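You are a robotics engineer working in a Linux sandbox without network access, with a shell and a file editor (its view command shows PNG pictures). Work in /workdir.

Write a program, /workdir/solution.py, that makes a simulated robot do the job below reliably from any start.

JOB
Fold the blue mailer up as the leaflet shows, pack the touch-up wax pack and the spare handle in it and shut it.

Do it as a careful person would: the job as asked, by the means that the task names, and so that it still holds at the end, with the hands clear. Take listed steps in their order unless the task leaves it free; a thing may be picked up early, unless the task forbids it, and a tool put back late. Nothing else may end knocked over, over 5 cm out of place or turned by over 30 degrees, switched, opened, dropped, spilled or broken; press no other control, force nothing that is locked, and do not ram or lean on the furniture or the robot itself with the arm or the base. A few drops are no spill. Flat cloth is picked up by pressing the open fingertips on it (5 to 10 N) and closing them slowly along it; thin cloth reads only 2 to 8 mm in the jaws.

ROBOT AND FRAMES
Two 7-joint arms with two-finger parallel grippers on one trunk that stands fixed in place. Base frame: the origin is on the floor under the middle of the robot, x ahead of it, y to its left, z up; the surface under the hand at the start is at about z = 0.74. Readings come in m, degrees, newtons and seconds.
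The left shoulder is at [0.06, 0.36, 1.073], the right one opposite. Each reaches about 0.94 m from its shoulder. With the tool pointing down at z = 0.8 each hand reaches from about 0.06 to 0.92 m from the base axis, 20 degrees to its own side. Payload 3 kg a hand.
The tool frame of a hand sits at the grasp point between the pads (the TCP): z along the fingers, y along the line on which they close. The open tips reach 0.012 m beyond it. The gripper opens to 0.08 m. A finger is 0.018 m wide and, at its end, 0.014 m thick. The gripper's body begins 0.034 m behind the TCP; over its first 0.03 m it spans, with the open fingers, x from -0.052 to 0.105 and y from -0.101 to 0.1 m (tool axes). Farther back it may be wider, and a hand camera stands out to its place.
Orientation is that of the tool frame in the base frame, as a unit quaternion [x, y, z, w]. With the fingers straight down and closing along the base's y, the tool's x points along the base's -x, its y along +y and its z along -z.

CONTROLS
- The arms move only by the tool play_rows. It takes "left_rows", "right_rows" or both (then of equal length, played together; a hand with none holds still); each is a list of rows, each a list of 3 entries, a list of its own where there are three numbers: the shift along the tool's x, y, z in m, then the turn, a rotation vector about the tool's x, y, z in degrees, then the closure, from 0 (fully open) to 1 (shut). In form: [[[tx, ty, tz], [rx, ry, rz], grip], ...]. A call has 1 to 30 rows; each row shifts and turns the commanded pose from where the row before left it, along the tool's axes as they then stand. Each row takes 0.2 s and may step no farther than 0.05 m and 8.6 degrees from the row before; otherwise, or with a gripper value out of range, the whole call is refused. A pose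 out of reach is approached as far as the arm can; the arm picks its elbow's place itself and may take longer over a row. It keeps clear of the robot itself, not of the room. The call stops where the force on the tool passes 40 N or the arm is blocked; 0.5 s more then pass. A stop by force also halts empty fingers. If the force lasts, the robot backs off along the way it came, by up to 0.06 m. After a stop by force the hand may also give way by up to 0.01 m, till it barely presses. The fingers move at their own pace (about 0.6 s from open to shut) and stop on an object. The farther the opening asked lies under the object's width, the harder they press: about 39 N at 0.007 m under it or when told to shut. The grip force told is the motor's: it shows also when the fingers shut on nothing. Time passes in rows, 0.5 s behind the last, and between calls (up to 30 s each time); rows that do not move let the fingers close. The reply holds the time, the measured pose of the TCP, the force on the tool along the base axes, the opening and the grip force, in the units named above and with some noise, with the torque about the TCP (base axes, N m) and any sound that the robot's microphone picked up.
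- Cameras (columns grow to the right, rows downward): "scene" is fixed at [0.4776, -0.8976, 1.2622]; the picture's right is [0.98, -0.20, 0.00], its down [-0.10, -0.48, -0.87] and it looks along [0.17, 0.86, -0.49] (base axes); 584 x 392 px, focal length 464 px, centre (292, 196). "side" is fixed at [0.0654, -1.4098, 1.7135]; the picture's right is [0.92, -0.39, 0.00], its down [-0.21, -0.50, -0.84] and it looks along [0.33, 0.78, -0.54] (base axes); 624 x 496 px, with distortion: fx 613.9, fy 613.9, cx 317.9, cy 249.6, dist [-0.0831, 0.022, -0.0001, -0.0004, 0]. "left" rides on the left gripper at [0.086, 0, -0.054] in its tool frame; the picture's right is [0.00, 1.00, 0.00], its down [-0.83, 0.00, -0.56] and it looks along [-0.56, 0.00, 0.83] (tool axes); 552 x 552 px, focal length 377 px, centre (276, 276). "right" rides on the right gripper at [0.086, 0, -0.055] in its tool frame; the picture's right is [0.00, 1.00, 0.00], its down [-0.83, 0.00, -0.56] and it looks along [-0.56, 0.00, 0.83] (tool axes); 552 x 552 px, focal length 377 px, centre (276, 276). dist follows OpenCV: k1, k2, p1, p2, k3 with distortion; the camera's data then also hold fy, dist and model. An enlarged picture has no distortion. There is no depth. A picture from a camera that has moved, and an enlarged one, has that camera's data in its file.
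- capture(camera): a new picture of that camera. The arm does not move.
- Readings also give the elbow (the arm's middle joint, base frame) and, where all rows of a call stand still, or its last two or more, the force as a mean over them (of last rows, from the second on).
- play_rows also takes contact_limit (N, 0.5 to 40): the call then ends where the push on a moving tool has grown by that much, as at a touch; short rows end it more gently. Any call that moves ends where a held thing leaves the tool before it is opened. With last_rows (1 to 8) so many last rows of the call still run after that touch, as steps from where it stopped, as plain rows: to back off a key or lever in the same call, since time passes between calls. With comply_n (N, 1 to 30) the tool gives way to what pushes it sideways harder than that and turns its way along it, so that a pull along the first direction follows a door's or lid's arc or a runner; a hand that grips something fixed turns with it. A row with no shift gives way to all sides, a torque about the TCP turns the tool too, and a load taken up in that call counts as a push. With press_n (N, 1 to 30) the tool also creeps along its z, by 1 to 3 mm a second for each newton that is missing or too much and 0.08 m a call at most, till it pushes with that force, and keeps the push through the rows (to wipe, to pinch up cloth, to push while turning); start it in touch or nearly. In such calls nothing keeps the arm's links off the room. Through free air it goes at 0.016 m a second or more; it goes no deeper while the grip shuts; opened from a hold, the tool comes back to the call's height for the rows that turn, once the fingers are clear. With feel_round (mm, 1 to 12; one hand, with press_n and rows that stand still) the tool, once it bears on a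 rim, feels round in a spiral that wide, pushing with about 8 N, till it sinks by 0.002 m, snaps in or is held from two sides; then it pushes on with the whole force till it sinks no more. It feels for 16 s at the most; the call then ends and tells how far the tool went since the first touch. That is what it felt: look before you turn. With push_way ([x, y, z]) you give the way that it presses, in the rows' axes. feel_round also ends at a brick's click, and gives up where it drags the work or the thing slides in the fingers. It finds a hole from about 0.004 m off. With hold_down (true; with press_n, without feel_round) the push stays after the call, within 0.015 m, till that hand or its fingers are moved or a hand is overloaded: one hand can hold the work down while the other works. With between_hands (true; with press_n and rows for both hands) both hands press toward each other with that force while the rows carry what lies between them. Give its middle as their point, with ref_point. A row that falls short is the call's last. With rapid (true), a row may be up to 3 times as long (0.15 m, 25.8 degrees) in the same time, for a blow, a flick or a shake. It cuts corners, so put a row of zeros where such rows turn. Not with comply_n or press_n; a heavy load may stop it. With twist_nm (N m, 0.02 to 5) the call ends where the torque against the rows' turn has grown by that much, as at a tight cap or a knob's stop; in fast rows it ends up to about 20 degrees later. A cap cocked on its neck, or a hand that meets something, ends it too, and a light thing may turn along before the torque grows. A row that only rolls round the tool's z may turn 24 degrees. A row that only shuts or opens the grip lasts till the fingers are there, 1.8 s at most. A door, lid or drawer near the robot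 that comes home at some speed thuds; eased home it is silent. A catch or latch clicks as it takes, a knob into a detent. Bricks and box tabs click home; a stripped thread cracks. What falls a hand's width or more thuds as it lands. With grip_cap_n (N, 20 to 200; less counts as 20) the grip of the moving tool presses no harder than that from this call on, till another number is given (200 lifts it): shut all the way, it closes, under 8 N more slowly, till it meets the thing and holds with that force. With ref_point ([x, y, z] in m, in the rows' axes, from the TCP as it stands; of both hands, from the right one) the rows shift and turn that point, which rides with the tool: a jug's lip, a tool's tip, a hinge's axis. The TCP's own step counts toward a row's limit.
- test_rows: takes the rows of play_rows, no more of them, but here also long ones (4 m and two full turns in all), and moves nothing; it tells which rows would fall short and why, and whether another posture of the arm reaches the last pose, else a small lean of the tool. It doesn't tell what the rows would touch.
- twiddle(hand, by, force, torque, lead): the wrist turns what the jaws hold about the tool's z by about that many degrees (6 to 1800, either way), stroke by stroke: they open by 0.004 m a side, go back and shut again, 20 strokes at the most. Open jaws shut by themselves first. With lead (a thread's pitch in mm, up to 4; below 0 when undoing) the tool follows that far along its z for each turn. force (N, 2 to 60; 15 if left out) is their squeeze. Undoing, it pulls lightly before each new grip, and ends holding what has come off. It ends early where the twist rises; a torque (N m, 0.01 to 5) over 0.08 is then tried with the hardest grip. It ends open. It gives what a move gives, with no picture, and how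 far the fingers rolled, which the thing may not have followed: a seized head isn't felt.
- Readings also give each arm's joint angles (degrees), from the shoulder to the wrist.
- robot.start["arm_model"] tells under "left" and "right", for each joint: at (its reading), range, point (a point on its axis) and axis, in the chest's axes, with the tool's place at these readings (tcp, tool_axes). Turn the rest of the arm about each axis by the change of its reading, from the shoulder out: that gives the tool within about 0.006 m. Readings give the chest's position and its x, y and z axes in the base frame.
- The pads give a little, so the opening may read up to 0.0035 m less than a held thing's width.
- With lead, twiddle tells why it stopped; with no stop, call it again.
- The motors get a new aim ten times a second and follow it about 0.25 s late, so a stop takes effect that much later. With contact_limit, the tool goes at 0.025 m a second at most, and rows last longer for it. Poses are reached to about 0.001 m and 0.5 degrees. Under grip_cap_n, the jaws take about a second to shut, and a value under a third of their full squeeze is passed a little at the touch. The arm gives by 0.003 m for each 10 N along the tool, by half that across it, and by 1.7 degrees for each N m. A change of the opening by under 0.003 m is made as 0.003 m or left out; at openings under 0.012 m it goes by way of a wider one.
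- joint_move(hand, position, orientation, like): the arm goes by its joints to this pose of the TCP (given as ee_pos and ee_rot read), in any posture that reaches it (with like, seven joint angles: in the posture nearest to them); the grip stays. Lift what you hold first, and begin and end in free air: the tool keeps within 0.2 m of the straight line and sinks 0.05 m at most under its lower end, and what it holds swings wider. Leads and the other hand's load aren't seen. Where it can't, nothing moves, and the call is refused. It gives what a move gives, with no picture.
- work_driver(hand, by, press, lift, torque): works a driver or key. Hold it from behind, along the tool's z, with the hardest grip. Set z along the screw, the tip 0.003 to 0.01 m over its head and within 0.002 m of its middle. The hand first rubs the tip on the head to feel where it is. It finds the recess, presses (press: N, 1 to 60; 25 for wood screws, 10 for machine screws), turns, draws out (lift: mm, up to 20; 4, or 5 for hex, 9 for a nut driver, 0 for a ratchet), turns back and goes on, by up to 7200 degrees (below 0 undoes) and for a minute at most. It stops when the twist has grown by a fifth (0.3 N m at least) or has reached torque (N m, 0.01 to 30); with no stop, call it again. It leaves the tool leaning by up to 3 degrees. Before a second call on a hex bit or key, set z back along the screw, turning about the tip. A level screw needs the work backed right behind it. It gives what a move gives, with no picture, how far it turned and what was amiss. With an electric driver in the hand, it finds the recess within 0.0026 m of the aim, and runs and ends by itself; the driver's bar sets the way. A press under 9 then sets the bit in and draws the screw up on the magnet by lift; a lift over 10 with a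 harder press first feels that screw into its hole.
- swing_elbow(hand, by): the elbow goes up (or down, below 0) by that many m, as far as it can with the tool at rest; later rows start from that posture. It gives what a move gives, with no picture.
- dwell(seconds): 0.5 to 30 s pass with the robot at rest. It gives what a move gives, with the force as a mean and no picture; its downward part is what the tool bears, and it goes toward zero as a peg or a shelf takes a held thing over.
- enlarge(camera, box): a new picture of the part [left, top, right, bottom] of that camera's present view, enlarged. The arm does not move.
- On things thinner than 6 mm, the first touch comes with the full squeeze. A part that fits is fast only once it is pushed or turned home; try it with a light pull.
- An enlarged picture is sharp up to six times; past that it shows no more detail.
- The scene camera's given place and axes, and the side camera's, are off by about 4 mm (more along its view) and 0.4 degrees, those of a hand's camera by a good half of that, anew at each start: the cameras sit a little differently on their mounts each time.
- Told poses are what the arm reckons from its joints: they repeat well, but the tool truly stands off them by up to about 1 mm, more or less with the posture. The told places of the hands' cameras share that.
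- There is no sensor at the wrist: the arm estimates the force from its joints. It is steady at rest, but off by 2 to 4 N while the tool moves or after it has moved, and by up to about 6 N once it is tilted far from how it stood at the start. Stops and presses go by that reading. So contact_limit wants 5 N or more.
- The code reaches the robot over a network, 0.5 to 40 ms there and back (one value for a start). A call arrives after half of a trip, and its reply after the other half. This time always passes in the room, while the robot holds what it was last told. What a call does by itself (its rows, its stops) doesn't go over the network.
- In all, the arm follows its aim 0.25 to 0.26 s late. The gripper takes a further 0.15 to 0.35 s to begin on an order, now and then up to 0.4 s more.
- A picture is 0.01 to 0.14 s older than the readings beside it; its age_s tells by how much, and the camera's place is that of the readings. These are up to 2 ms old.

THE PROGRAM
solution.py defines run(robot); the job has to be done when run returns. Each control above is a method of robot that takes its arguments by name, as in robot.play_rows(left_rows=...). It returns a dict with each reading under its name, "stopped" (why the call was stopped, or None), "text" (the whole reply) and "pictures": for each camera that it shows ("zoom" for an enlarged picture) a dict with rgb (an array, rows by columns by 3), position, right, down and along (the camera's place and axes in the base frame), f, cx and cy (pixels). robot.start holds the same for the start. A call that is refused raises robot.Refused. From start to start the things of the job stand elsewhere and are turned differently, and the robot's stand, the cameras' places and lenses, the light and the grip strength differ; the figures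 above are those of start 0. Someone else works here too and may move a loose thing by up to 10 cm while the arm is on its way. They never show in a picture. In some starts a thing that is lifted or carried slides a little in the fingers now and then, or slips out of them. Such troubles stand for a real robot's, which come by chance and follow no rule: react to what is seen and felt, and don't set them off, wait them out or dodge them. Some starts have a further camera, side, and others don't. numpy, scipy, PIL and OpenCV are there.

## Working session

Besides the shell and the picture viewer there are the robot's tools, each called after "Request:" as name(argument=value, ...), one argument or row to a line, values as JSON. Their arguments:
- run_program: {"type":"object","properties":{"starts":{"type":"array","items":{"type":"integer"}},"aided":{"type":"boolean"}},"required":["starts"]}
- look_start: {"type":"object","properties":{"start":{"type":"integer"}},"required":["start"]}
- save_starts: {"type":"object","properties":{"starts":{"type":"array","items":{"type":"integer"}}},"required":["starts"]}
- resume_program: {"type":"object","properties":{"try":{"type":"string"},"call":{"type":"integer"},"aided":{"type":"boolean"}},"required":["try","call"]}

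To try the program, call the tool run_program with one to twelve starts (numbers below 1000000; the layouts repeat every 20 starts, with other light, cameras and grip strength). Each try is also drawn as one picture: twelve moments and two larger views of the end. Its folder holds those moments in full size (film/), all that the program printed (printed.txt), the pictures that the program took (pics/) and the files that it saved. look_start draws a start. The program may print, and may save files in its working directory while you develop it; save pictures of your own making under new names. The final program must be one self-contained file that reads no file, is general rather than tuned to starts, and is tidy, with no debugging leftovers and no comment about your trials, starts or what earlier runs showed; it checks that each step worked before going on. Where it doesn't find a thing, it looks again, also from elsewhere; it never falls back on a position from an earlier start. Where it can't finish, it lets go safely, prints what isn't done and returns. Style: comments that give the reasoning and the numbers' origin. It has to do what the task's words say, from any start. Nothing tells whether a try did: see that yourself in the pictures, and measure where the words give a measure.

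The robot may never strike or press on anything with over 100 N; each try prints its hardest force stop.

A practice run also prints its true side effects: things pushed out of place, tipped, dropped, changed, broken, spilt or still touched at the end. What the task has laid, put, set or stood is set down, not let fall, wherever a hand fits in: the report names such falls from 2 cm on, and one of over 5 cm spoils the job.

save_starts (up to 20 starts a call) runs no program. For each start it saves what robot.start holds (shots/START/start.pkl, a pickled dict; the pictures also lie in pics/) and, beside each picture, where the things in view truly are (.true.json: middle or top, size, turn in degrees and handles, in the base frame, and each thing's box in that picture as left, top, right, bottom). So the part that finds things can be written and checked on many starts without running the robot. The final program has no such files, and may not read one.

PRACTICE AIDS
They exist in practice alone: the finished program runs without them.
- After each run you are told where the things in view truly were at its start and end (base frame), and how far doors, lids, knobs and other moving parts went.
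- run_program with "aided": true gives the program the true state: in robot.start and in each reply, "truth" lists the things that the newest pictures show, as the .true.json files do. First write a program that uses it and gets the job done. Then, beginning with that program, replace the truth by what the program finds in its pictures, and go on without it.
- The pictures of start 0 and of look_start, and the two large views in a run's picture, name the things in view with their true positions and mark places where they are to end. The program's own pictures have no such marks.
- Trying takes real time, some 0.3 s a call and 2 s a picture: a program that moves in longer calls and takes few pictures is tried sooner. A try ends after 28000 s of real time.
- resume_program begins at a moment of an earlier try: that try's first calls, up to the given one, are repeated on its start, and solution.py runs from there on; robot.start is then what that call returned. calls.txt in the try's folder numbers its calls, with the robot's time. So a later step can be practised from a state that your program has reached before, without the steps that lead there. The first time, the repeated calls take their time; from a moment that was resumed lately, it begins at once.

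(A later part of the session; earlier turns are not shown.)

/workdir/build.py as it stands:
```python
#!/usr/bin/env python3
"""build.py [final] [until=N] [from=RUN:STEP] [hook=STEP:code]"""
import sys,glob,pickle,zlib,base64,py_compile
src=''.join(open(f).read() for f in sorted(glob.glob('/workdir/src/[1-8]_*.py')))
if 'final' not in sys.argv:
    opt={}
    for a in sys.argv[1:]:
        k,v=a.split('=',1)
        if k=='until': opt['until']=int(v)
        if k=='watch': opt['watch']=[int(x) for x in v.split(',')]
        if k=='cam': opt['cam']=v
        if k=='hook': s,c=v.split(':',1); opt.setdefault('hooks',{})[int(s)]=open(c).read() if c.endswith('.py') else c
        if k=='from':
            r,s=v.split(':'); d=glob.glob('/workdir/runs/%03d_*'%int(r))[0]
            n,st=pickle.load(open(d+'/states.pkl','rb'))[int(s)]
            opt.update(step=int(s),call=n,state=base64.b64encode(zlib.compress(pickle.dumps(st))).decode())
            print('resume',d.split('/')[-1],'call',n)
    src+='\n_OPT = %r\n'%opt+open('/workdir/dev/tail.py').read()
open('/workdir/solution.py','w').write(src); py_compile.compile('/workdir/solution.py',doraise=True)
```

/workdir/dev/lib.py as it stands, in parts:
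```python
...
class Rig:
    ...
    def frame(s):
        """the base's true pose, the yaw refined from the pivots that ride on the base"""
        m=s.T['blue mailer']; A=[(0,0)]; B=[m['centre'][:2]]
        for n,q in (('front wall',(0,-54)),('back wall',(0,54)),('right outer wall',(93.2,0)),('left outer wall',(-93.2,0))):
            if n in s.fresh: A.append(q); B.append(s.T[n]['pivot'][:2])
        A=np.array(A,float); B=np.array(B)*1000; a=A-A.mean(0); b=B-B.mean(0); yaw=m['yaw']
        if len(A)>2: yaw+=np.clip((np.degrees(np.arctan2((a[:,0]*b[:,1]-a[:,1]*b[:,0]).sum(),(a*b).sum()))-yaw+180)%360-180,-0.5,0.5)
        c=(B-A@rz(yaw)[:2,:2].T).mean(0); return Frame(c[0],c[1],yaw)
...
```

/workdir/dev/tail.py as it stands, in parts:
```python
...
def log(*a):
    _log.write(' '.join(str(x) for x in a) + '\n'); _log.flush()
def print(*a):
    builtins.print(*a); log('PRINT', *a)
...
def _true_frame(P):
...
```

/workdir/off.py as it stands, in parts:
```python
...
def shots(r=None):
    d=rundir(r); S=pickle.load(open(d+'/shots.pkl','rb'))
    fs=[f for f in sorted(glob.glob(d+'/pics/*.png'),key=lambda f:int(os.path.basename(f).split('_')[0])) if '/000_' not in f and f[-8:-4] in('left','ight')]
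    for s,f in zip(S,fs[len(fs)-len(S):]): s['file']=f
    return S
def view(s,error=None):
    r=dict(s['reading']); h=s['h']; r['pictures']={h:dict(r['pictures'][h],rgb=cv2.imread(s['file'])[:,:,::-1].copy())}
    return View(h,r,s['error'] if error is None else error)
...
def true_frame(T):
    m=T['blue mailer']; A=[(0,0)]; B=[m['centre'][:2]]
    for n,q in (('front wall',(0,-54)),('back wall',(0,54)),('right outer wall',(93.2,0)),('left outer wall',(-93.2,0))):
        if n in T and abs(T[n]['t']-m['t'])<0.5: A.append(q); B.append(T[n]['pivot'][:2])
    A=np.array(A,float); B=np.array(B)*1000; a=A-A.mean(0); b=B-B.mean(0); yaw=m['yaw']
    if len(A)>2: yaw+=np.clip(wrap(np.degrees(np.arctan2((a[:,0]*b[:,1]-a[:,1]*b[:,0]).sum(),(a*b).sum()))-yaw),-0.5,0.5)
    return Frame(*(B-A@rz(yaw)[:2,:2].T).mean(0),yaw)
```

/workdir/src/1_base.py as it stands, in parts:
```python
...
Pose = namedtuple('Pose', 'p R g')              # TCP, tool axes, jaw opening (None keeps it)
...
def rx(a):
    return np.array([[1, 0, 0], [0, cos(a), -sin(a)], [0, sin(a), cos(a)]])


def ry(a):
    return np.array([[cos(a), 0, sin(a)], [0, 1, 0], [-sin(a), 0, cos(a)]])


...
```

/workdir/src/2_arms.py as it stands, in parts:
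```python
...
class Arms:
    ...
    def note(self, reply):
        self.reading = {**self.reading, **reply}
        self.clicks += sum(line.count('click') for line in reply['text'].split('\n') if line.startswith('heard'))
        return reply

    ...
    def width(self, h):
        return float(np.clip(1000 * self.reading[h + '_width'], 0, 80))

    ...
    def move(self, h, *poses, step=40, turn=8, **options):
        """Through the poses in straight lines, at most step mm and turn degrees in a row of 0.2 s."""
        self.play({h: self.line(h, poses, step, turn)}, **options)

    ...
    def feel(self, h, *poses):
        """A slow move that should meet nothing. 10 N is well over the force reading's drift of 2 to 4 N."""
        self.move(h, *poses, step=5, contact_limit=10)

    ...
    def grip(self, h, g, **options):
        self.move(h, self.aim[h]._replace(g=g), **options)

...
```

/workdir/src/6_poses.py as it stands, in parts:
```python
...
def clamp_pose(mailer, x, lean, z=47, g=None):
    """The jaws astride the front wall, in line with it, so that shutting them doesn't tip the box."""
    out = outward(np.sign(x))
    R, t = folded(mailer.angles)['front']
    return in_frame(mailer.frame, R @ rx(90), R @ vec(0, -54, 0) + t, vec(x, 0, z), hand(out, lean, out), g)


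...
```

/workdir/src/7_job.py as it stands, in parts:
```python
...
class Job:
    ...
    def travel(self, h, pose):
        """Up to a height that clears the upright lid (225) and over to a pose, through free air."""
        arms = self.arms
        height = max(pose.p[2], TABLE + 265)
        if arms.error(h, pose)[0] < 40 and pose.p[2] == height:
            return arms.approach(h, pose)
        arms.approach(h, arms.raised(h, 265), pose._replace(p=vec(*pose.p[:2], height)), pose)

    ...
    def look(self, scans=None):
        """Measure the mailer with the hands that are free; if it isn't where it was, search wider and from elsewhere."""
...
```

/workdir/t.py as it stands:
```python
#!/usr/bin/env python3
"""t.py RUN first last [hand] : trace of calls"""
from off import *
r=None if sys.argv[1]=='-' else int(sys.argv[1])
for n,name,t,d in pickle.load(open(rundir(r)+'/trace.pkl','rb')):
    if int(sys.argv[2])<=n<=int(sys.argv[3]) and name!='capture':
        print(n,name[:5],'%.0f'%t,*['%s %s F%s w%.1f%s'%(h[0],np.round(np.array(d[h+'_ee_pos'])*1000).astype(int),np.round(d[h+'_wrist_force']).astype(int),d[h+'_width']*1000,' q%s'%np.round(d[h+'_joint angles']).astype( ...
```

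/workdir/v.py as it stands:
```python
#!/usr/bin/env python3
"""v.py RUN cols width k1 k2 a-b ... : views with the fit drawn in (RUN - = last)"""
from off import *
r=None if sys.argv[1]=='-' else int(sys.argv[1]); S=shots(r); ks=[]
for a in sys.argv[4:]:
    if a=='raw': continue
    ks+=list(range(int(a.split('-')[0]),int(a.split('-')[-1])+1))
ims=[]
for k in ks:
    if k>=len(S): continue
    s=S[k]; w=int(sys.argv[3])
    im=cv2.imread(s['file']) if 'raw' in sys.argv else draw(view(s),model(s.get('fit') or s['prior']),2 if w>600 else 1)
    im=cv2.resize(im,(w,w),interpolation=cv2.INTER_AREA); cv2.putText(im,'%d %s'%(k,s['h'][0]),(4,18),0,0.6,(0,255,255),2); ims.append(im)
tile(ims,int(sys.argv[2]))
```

```bash
cd /workdir && ./t.py - 187 200 right; ./v.py - 2 700 2 raw; python3 -c "
from off import *
S=shots(); s=S[2]; v=view(s); T=true_frame(s['truth']); print(T,s['prior'])
r=s['reading']; print((np.array(r['right_ee_pos'])*1000-T.c)@T.R, T.R.T@Rotation.from_quat(r['right_ee_rot']).as_matrix()*100)"
```

```text
188 play_ 326 r [ 739 -183  847] F[0 1 1] w39.8
189 dwell 327 r [ 739 -184  847] F[0 1 0] w39.8
191 play_ 328 r [ 738 -178  823] F[ 0  0 -1] w39.8
192 play_ 330 r [ 737 -167  786] F[2 1 1] w39.8
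193 play_ 332 r [ 737 -167  786] F[2 1 1] w7.8
194 play_ 333 r [ 737 -167  786] F[2 1 1] w3.7
195 play_ 334 r [ 737 -167  786] F[2 1 1] w2.8
196 play_ 339 r [572 -36 786] F[1 0 0] w2.8
197 play_ 340 r [572 -36 786] F[0 1 0] w39.6
198 play_ 342 r [544 -35 885] F[ 1  0 -1] w39.7
199 play_ 344 r [544 -35 885] F[ 1  1 -1] w39.7
200 play_ 346 r [ 613 -164 1057] F[0 1 0] w79.7
(693.4 -108.4 7.8) (np.float64(693.0225704365191), np.float64(-106.21708767522045), np.float64(7.744984822353615), {'front': np.float64(74.75204266779677), 'base': 0, 'lid': np.float64(4.357716983361611), 'back': np.float64(84.57905561295121), ('back ear', 1): np.float64(-8.6483445944288), ('back ear', -1): np.float64(-7.948665904997337)})
[ 34.9 -80.7 107.2] [[100.    0.4   0.1]
 [  0.3 -96.6  26. ]
 [  0.2 -26.  -96.6]]
```

View /workdir/view/a.png

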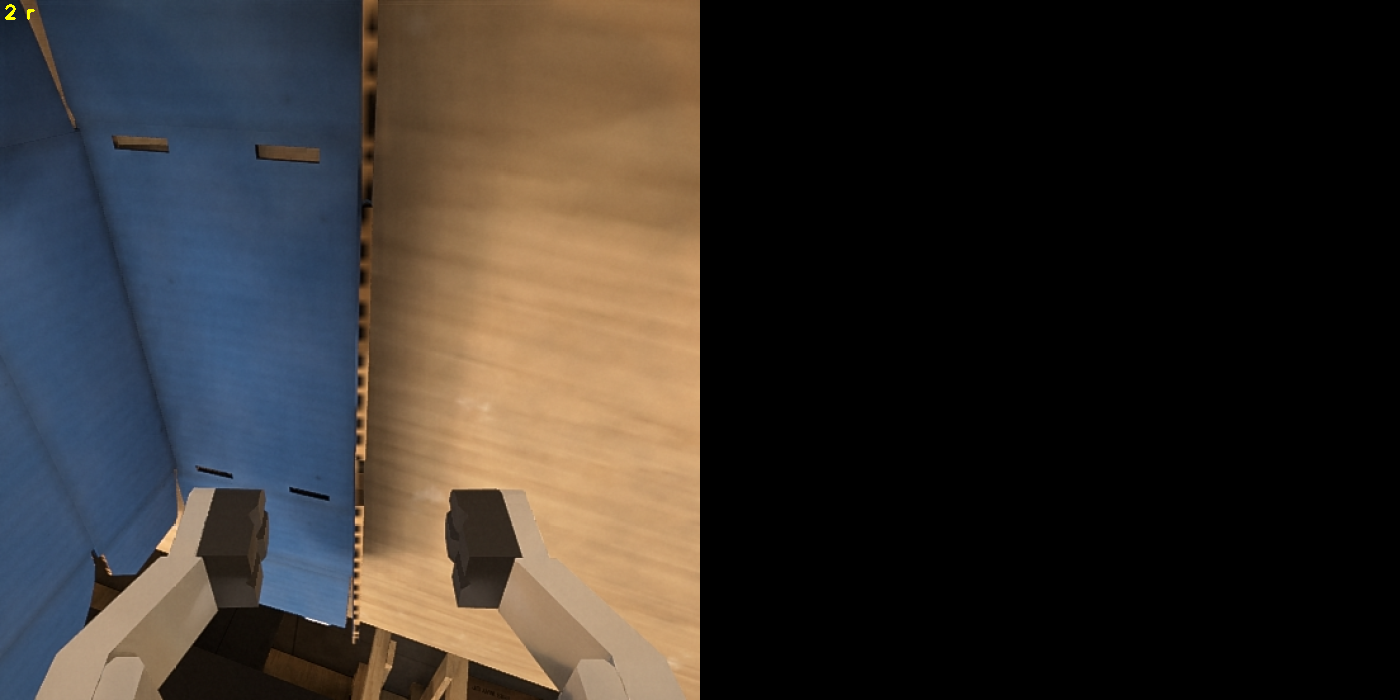

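```bash
cd /workdir && cat > x/h1.py <<'EOF'
A=job.arms; job.look(); h='right'; m=job.mailer
job.travel(h,clamp_pose(m,35,0,110,40)); A.move(h,clamp_pose(m,35,0,85)); A.feel(h,clamp_pose(m,35,0))
def where():
    A.note(job.robot.capture(camera='scene')); return ((_true_frame(job.robot).c-m.frame.c)@m.frame.R)[1]
for x,lean,z in ((35,0,47),(48,0,47),(35,10,47),(35,0,43)):
    base=clamp_pose(m,x,lean,z,40); A.move(h,base,step=10); ws=[]
    for k in range(8):
        A.move(h,base._replace(p=base.p+base.R[:,1]*(k%3-1))); A.grip(h,0); ws.append(A.width(h)); A.grip(h,25)
    log(x,lean,z,np.array(ws))
base=clamp_pose(m,35,0,47,25); A.move(h,base,step=10)
for remedy in ('none','down','roll','tilt')*3:
    for k in range(6):
        A.move(h,base._replace(p=base.p+base.R[:,1]*(k%3-1))); A.grip(h,0); w=A.width(h)
        if w<2.85: break
        A.grip(h,25)
    else: log('never stuck'); continue
    p,R,_=A.aim[h]; A.grip(h,10)
    if remedy=='down': A.move(h,Pose(p+5*R[:,2],R,None),step=5)
    if remedy=='roll': A.move(h,Pose(p,R@ry(8),None),Pose(p,R@ry(-8),None),Pose(p,R,None))
    if remedy=='tilt': A.move(h,Pose(p+3*R[:,2],R@rx(8),None),Pose(p+3*R[:,2],R@rx(-8),None),Pose(p+3*R[:,2],R,None))
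    A.grip(h,30); log(remedy,w,'moved %.1f'%(where()+(k%3-1)))
raise _Enough
EOF
./build.py from=45:6 hook=6:x/h1.py
```

```text
resume 045_start19 call 181
```

Request:
resume_program(
  try="045_start19",
  call=181,
  aided=true,
)

```text
start 19: the program ran to its end; ended at 410 s after 77 calls; force stops 1, the hardest at 40 N; side effects: none; picture: runs/049_start19/film.png
truly, at the start (base frame, m): blue mailer middle [0.681, -0.153, 0.741], turned 5.0 degrees; touch-up wax pack middle [0.759, -0.361, 0.749], turned -13.0 degrees; blue mailer inside top [0.681, -0.149, 0.743], turned 5.0 degrees; spare handle middle [0.811, 0.333, 0.749], turned 105.0 degrees; blue mailer tuck flap middle [0.658, 0.093, 0.741], turned to -0.0 degrees (shut 90.0, open 0.0); blue mailer lid middle [0.665, 0.014, 0.741], turned to -0.0 degrees (shut 90.0, open 0.0); blue mailer left front ear middle [0.576, -0.246, 0.741], turned to -0.0 degrees (shut 90.0, open 0.0); blue mailer right lid wing middle [0.769, 0.024, 0.741], turned to 0.0 degrees (shut 90.0, open 0.0); blue mailer left lid wing middle [0.561, 0.004, 0.741], turned to 0.0 degrees (shut 90.0, open 0.0); blue mailer left wall top middle [0.524, -0.168, 0.741], turned to -0.0 degrees (shut 90.0, open 0.0); blue mailer left inner wall middle [0.491, -0.171, 0.741], turned to -0.0 degrees (shut 90.0, open 0.0); blue mailer front wall middle [0.689, -0.237, 0.741], turned to 0.0 degrees (shut 90.0, open 0.0); blue mailer left outer wall middle [0.558, -0.164, 0.741], turned to -0.0 degrees (shut 90.0, open 0.0); blue mailer back wall middle [0.673, -0.068, 0.741], turned to -0.0 degrees (shut 90.0, open 0.0); blue mailer right back ear middle [0.786, -0.059, 0.741], turned to 0.0 degrees (shut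 90.0, open 0.0); blue mailer left back ear middle [0.56, -0.081, 0.741], turned to 0.0 degrees (shut 90.0, open 0.0)
truly, at the end (base frame, m): blue mailer middle [0.694, -0.107, 0.741], turned 8.0 degrees; touch-up wax pack middle [0.782, -0.438, 0.749], turned -2.0 degrees; blue mailer inside top [0.694, -0.103, 0.743], turned 8.0 degrees; spare handle middle [0.785, 0.412, 0.749], turned -177.0 degrees; blue mailer front wall middle [0.703, -0.169, 0.771], turned to 74.5 degrees (shut 90.0, open 0.0); blue mailer right front ear middle [0.815, -0.153, 0.77], turned to -0.0 degrees (shut 90.0, open 0.0); blue mailer right outer wall middle [0.817, -0.09, 0.742], turned to 0.3 degrees (shut 90.0, open 0.0); blue mailer back wall middle [0.686, -0.047, 0.771], turned to 76.7 degrees (shut 90.0, open 0.0); blue mailer left front ear middle [0.59, -0.184, 0.77], turned to 0.0 degrees (shut 90.0, open 0.0); blue mailer right wall top middle [0.851, -0.086, 0.742], turned to -0.0 degrees (shut 90.0, open 0.0); blue mailer right back ear middle [0.798, -0.027, 0.769], turned to -10.6 degrees (shut 90.0, open 0.0); blue mailer tuck flap middle [0.681, -0.013, 0.93], turned to 1.2 degrees (shut 90.0, open 0.0); blue mailer lid middle [0.684, -0.029, 0.852], turned to 1.4 degrees (shut 90.0, open 0.0); blue mailer right lid wing middle [0.787, -0.015, 0.853], turned to 0.1 degrees (shut 90.0, open 0.0); blue mailer left outer wall middle [0.572, -0.124, 0.742], turned to 0.2 degrees (shut 90.0, open 0.0); blue mailer right inner wall middle [0.884, -0.081, 0.742], turned to -0.0 degrees (shut 90.0, open 0.0)
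truly, parts that move: blue mailer tuck flap turns from 90 (shut) to 0 (open) degrees: -0 at the start, -0 to 1.2 on the way, 1.2 at the end; blue mailer lid turns from 90 (shut) to 0 (open) degrees: -0 at the start, -0 to 1.9 on the way, 1.4 at the end; blue mailer left front ear turns from 90 (shut) to 0 (open) degrees: -0 at the start, -0 to -0 on the way, 0 at the end; blue mailer right lid wing turns from 90 (shut) to 0 (open) degrees: 0 at the start, 0 to 0.1 on the way, 0.1 at the end; blue mailer left lid wing turns from 90 (shut) to 0 (open) degrees: 0 at the start, 0 to 0 on the way, 0 at the end; blue mailer left wall top turns from 90 (shut) to 0 (open) degrees: -0 at the start, -0.1 to -0 on the way, -0.1 at the end; blue mailer left inner wall turns from 90 (shut) to 0 (open) degrees: -0 at the start, -0 to 0.1 on the way, 0.1 at the end; blue mailer front wall turns from 90 (shut) to 0 (open) degrees: 0 at the start, 0 to 76.3 on the way, 74.5 at the end
Not done: turning the box to the robot, folding the left front ear, folding the left back ear, folding the right front ear, folding the right back ear, raising the right side wall, rolling the right side wall in, raising the left side wall, rolling the left side wall in, folding the left wing, folding the right wing, folding the tuck flap, packing the wax pack, packing the handle, shutting the lid
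```

```bash
cd /workdir && ./L - 120
```

```text
/workdir/runs/049_start19
== 6 turning the box to the robot  #181 t=316 peak=1
  v0,1 0.84 0s (692.8 -106.2 7.8) err[-0.2 2.1 -0.1] F75 L4 B85 be+-9 be--8
35 0 47 [2.6 2.6 2.8 2.6 2.9 2.6 2.8 2.9]
48 0 47 [2.4 2.8 2.8 2.9 2.9 2.6 2.9 2.9]
  STOP #258 stopped in row 1 (right hand): the force on the tool passed its limit at 40 N (the reading [ 0.  -0.1 -0.9] [-0.8  0.1  1. ]
PRINT Not done: turning the box to the robot, folding the left front ear, folding the left back ear, folding the right front ear, folding the right back ear, raising the right side wall, rolling the right side wall in, raising the left side wall, rolling the left side wall in, folding the left wing, folding the right wing, foldi
END #258 t=410 peak=5 cpu=1
```

```bash
cd /workdir && ./t.py - 239 258 right; tail -1 runs/049_start19/calls.txt; cat > x/z.py <<'EOF'
from off import *
S=shots(48); im=cv2.imread(S[2]['file']); cv2.imwrite('view/a.png',cv2.resize(im[370:500,130:430],None,fx=4,fy=4,interpolation=cv2.INTER_CUBIC))
EOF
./r x/z.py
```

```text
239 play_ 388 r [ 749 -166  787] F[0 0 0] w2.9
240 play_ 389 r [ 749 -166  786] F[1 1 0] w25.0
241 play_ 390 r [ 736 -168  786] F[0 0 1] w39.8
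242 play_ 391 r [ 736 -166  787] F[-1  0  0] w39.8
243 play_ 392 r [ 736 -166  787] F[-1  0  0] w2.9
244 play_ 393 r [ 736 -166  787] F[-1  0  0] w25.0
245 play_ 394 r [ 736 -167  787] F[-1  1  0] w39.8
246 play_ 396 r [ 736 -167  787] F[-1  1  0] w2.9
247 play_ 397 r [ 736 -167  786] F[-2 -1  0] w25.0
248 play_ 398 r [ 736 -168  786] F[-1  0 -1] w39.8
249 play_ 400 r [ 736 -168  787] F[-1  0 -1] w2.9
250 play_ 401 r [ 736 -168  786] F[ 0  1 -1] w25.0
251 play_ 402 r [ 736 -167  786] F[0 0 0] w39.8
252 play_ 403 r [ 736 -167  786] F[0 0 0] w2.9
253 play_ 404 r [ 736 -167  786] F[0 0 0] w25.0
254 play_ 406 r [ 737 -168  786] F[-1  0  0] w39.8
255 play_ 407 r [ 737 -168  787] F[-1  0  0] w2.9
256 play_ 408 r [ 736 -168  786] F[0 0 0] w25.0
257 play_ 409 r [ 737 -169  786] F[0 0 0] w39.8
258 play_ 410 r [ 736 -168  787] F[-1  0  1] w2.9
258 410.2 s play_rows
```

View /workdir/view/a.png

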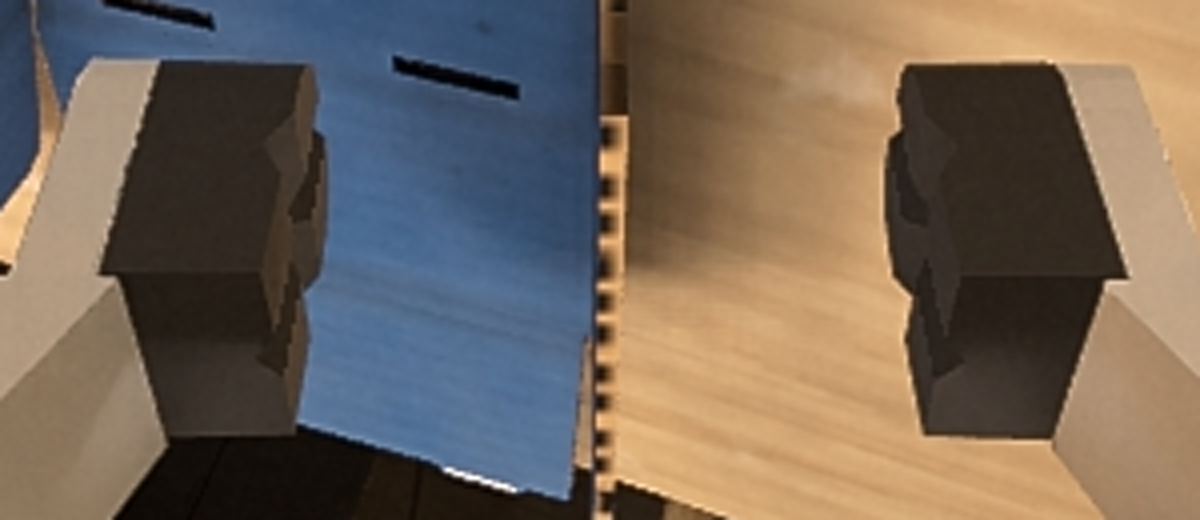

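```bash
cd /workdir && wc -l src/* && cat src/1_base.py src/2_arms.py
```

```text
  113 src/1_base.py
  146 src/2_arms.py
  107 src/3_model.py
  182 src/4_vision.py
  145 src/5_table.py
  207 src/6_poses.py
  675 src/7_job.py
   10 src/8_run.py
 1585 total
"""Fold the blue mailer up, pack the wax pack and the spare handle in it and shut it.

Lengths are in mm, angles in degrees and forces in N; metres appear only in the calls to the robot.

Three facts about the card shape the whole plan:
- A flat panel can't be picked off the table, so a finger gets under it where it overhangs the table's near edge,
  or where the other hand has lifted the box.
- A crease springs back to about 0.6 of the angle it was taken to, so every fold is overbent and held a moment.
- The box weighs far less than it takes to bend a crease, so one hand always holds it while the other folds.
Before each step the hand cameras measure the box against a model of its panels; after it they check the result.
"""
from collections import namedtuple

import cv2
import numpy as np
from scipy.optimize import minimize
from scipy.spatial.transform import Rotation

# ---------------------------------------------------------------------------------------------------- geometry

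TABLE = 740.0                                   # height of the work surface
SIDE = {'left': 1, 'right': -1}                 # sign of y on each arm's side of the robot
OTHER = {'left': 'right', 'right': 'left'}
TIP = (0, 0, 12)                                # middle of the fingertips in the tool frame; a tip is 18 x 14

Pose = namedtuple('Pose', 'p R g')              # TCP, tool axes, jaw opening (None keeps it)


class Trouble(Exception):
    """A step did not go as planned."""


def vec(*a):
    return np.array(a, float)


def sin(a):
    return np.sin(np.radians(a))


def cos(a):
    return np.cos(np.radians(a))


def bearing(d):
    return np.degrees(np.arctan2(d[1], d[0]))


def wrap(a):
    return (a + 180) % 360 - 180


def rx(a):
    return np.array([[1, 0, 0], [0, cos(a), -sin(a)], [0, sin(a), cos(a)]])


def ry(a):
    return np.array([[cos(a), 0, sin(a)], [0, 1, 0], [-sin(a), 0, cos(a)]])


def rz(a):
    return np.array([[cos(a), -sin(a), 0], [sin(a), cos(a), 0], [0, 0, 1]])


def steps(first, last, size):
    """Evenly spaced values from first to last, at most size apart."""
    return np.linspace(first, last, int(np.ceil(abs(last - first) / size)) + 1)


def hand(az, lean=0, to=0):
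    """Tool axes with the fingers down and the camera on the side az, the wrist then leaning toward the bearing to."""
    return rz(to) @ ry(lean) @ rz(az + 180 - to) @ np.diag([-1.0, 1, -1])


def attitude(h, R):
    """Tool axes as (az, lean toward x, lean toward y). The last joint's stops lie where the camera points across the
    robot, so az is unwrapped there: a straight line between two attitudes then never runs into them."""
    lean, to = np.degrees(np.arccos(np.clip(-R[2, 2], -1, 1))), bearing(-R[:, 2])
    az = SIDE[h] * bearing(rz(to) @ ry(-lean) @ rz(-to) @ R[:, 0])
    return vec(SIDE[h] * ((az + 75) % 360 - 75), lean * cos(to), lean * sin(to))


def shoulder(h):
    return vec(60, 360 * SIDE[h])


def reach(h, p):
    """Level distance from the shoulder. An upright hand at table height gets to about 790."""
    return np.hypot(*(p[:2] - shoulder(h)))


class Frame:
    """A place and a turn on the table."""

    def __init__(self, x, y, yaw):
        self.c, self.yaw, self.R = vec(x, y, TABLE), wrap(yaw), rz(yaw)

    def out(self, points):
        return self.c + np.asarray(points, float) @ self.R.T

    def pose(self, at, R, g=None, point=TIP):
        """The pose that puts a point of the tool at `at` with the axes R, both given in this frame."""
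        R = self.R @ R
        return Pose(self.out(at) - R @ vec(*point), R, g)

    def toward(self, goal, part):
        return Frame(*(self.c + (goal.c - self.c) * part)[:2], self.yaw + wrap(goal.yaw - self.yaw) * part)

    def gap(self, other):
        """How far apart two frames are, a turn counted by what it does 100 mm out."""
        return np.linalg.norm(other.c - self.c) + 100 * abs(np.radians(wrap(other.yaw - self.yaw)))


# ---------------------------------------------------------------------------------------------------- the arms

class Arms:
    """Plays lists of absolute poses as the robot's relative rows."""

    def __init__(self, robot):
        self.robot, self.reading = robot, robot.start
        self.aim = {h: self.measured(h) for h in SIDE}
        self.clicks = 0                 # clicks heard so far
        self.carrying = None            # the hand that has one of the two items in its jaws

    def note(self, reply):
        self.reading = {**self.reading, **reply}
        self.clicks += sum(line.count('click') for line in reply['text'].split('\n') if line.startswith('heard'))
        return reply

    def measured(self, h):
        r = self.reading
        return Pose(1000 * vec(*r[h + '_ee_pos']), Rotation.from_quat(r[h + '_ee_rot']).as_matrix(), self.width(h))

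    def width(self, h):
        return float(np.clip(1000 * self.reading[h + '_width'], 0, 80))

    def lift(self, h):
        """The upward force on the tool."""
        return self.reading[h + '_wrist_force'][2]

    def error(self, h, pose):
        """How far the tool is from a pose, in mm and degrees."""
        now = self.measured(h)
        return np.linalg.norm(now.p - pose.p), np.degrees(Rotation.from_matrix(now.R.T @ pose.R).magnitude())

    def resync(self, h):
        self.aim[h] = self.measured(h)._replace(g=self.aim[h].g)

    def rows(self, h, path):
        rows = []
        for pose in path:
            last = self.aim[h]
            turn = np.degrees(Rotation.from_matrix(last.R.T @ pose.R).as_rotvec())
            rows.append([(last.R.T @ (pose.p - last.p) / 1000).tolist(), turn.tolist(), float(1 - pose.g / 80)])
            self.aim[h] = pose
        return rows

    def play(self, paths, **options):
        """One pose a row; the hands' paths are equally long. Raises Trouble where a hand is stopped or falls short."""
        for i in range(0, len(next(iter(paths.values()))), 30):
            part = {h: path[i:i + 30] for h, path in paths.items()}
            reply = self.note(self.robot.play_rows(**{h + '_rows': self.rows(h, part[h]) for h in part}, **options))
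            if reply['stopped']:
                for h in part:
                    self.resync(h)
                if 'left the tool' not in reply['stopped'] or self.carrying in part:
                    raise Trouble(reply['stopped'])
                # Card that moves between the jaws is told as a loss too; that is no reason to give up the fold.
                for h in part:
                    k = i + int(np.argmin([sum(self.error(h, pose)) for pose in part[h]]))
                    self.move(h, *paths[h][k:], step=3, **options)
                return
            for h in part:
                distance, angle = self.error(h, self.aim[h])
                if distance > 12 + 0.4 * np.linalg.norm(reply[h + '_wrist_force']) or angle > 6:
                    self.resync(h)
                    raise Trouble(f'the {h} hand fell short of its aim')

    def line(self, h, poses, step, turn, count=None):
        path, last = [], self.aim[h]
        for pose in poses:
            g = last.g if pose.g is None else float(np.clip(pose.g, 0, 80))
            a, b = attitude(h, last.R), attitude(h, pose.R)
            swing = abs(b[0] - a[0]) + np.hypot(*(b - a)[1:])
            n = count or max(1, int(np.ceil(max(np.linalg.norm(pose.p - last.p) / step, swing / turn) - 1e-6)))
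            for part in np.arange(1, n + 1) / n:
                az, *lean = a + (b - a) * part
                path.append(Pose(last.p + (pose.p - last.p) * part, hand(az, np.hypot(*lean), bearing(lean)), g))
            last = path[-1]
        return path

    def move(self, h, *poses, step=40, turn=8, **options):
        """Through the poses in straight lines, at most step mm and turn degrees in a row of 0.2 s."""
        self.play({h: self.line(h, poses, step, turn)}, **options)

    def move_together(self, poses, step=40, **options):
        count = max(len(self.line(h, [pose], step, 8)) for h, pose in poses.items())
        self.play({h: self.line(h, [pose], step, 8, count) for h, pose in poses.items()}, **options)

    def feel(self, h, *poses):
        """A slow move that should meet nothing. 10 N is well over the force reading's drift of 2 to 4 N."""
        self.move(h, *poses, step=5, contact_limit=10)

    def settle(self, h):
        """In free air the tool stands on the robot's own aim, so whatever the sum of the rows has drifted is taken out."""
        aim = self.aim[h]
        distance, angle = self.error(h, aim)
        if distance > 1 or angle > 0.7:
            self.resync(h)
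            self.move(h, aim)

    def approach(self, h, *poses):
        self.move(h, *poses)
        self.settle(h)

    def press(self, h, pose_at, force):
        """Bear down till the force is reached; pose_at(z) is the pose z above first touch. The arm gives 1 mm for 3 N."""
        self.feel(h, pose_at(2))
        idle = self.lift(h)
        for depth in np.arange(2.5, 15, 1.5):
            self.move(h, pose_at(-depth), step=3)
            if self.lift(h) - idle > force - 2:
                return
        raise Trouble('nothing was felt under the fingers')

    def grip(self, h, g, **options):
        self.move(h, self.aim[h]._replace(g=g), **options)

    def nip(self, h, width, **options):
        """Shut the jaws on a thing of that width, and tell whether it is there. They stop just short of it first:
        pads that hit thin card at full pace bite in and don't let go of it. A smaller step than 3 mm isn't made."""
        self.grip(h, width + 4.3)
        self.grip(h, width + 0.7)
        self.grip(h, 0, **options)
        return abs(self.width(h) - width) < 1.6 + width / 15

    def raised(self, h, height):
        """The hand's aim, taken up till the TCP is at least that high over the table."""
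        p, R, g = self.aim[h]
        return Pose(vec(p[0], p[1], max(p[2], TABLE + height)), R, g)

    def wait(self, seconds):
        self.note(self.robot.dwell(seconds=seconds))

    def unwind(self, h):
        """The elbow drifts aside from move to move, and inward it bars the other arm's way; put it back. Free air only."""
        if abs(self.reading[h + '_joint angles'][2] - 10) < 8:
            return
        p, R, _ = self.aim[h]
        inward = -SIDE[h] * bearing(p[:2] - shoulder(h))
        like = [inward - 10, 8, 10, 120, 0, 50, SIDE[h] * attitude(h, R)[0] + inward - 181]
        try:
            self.note(self.robot.joint_move(hand=h, position=(p / 1000).tolist(), like=[float(q) for q in like],
                                            orientation=Rotation.from_matrix(R).as_quat().tolist()))
        except self.robot.Refused:
            return
        self.resync(h)
```

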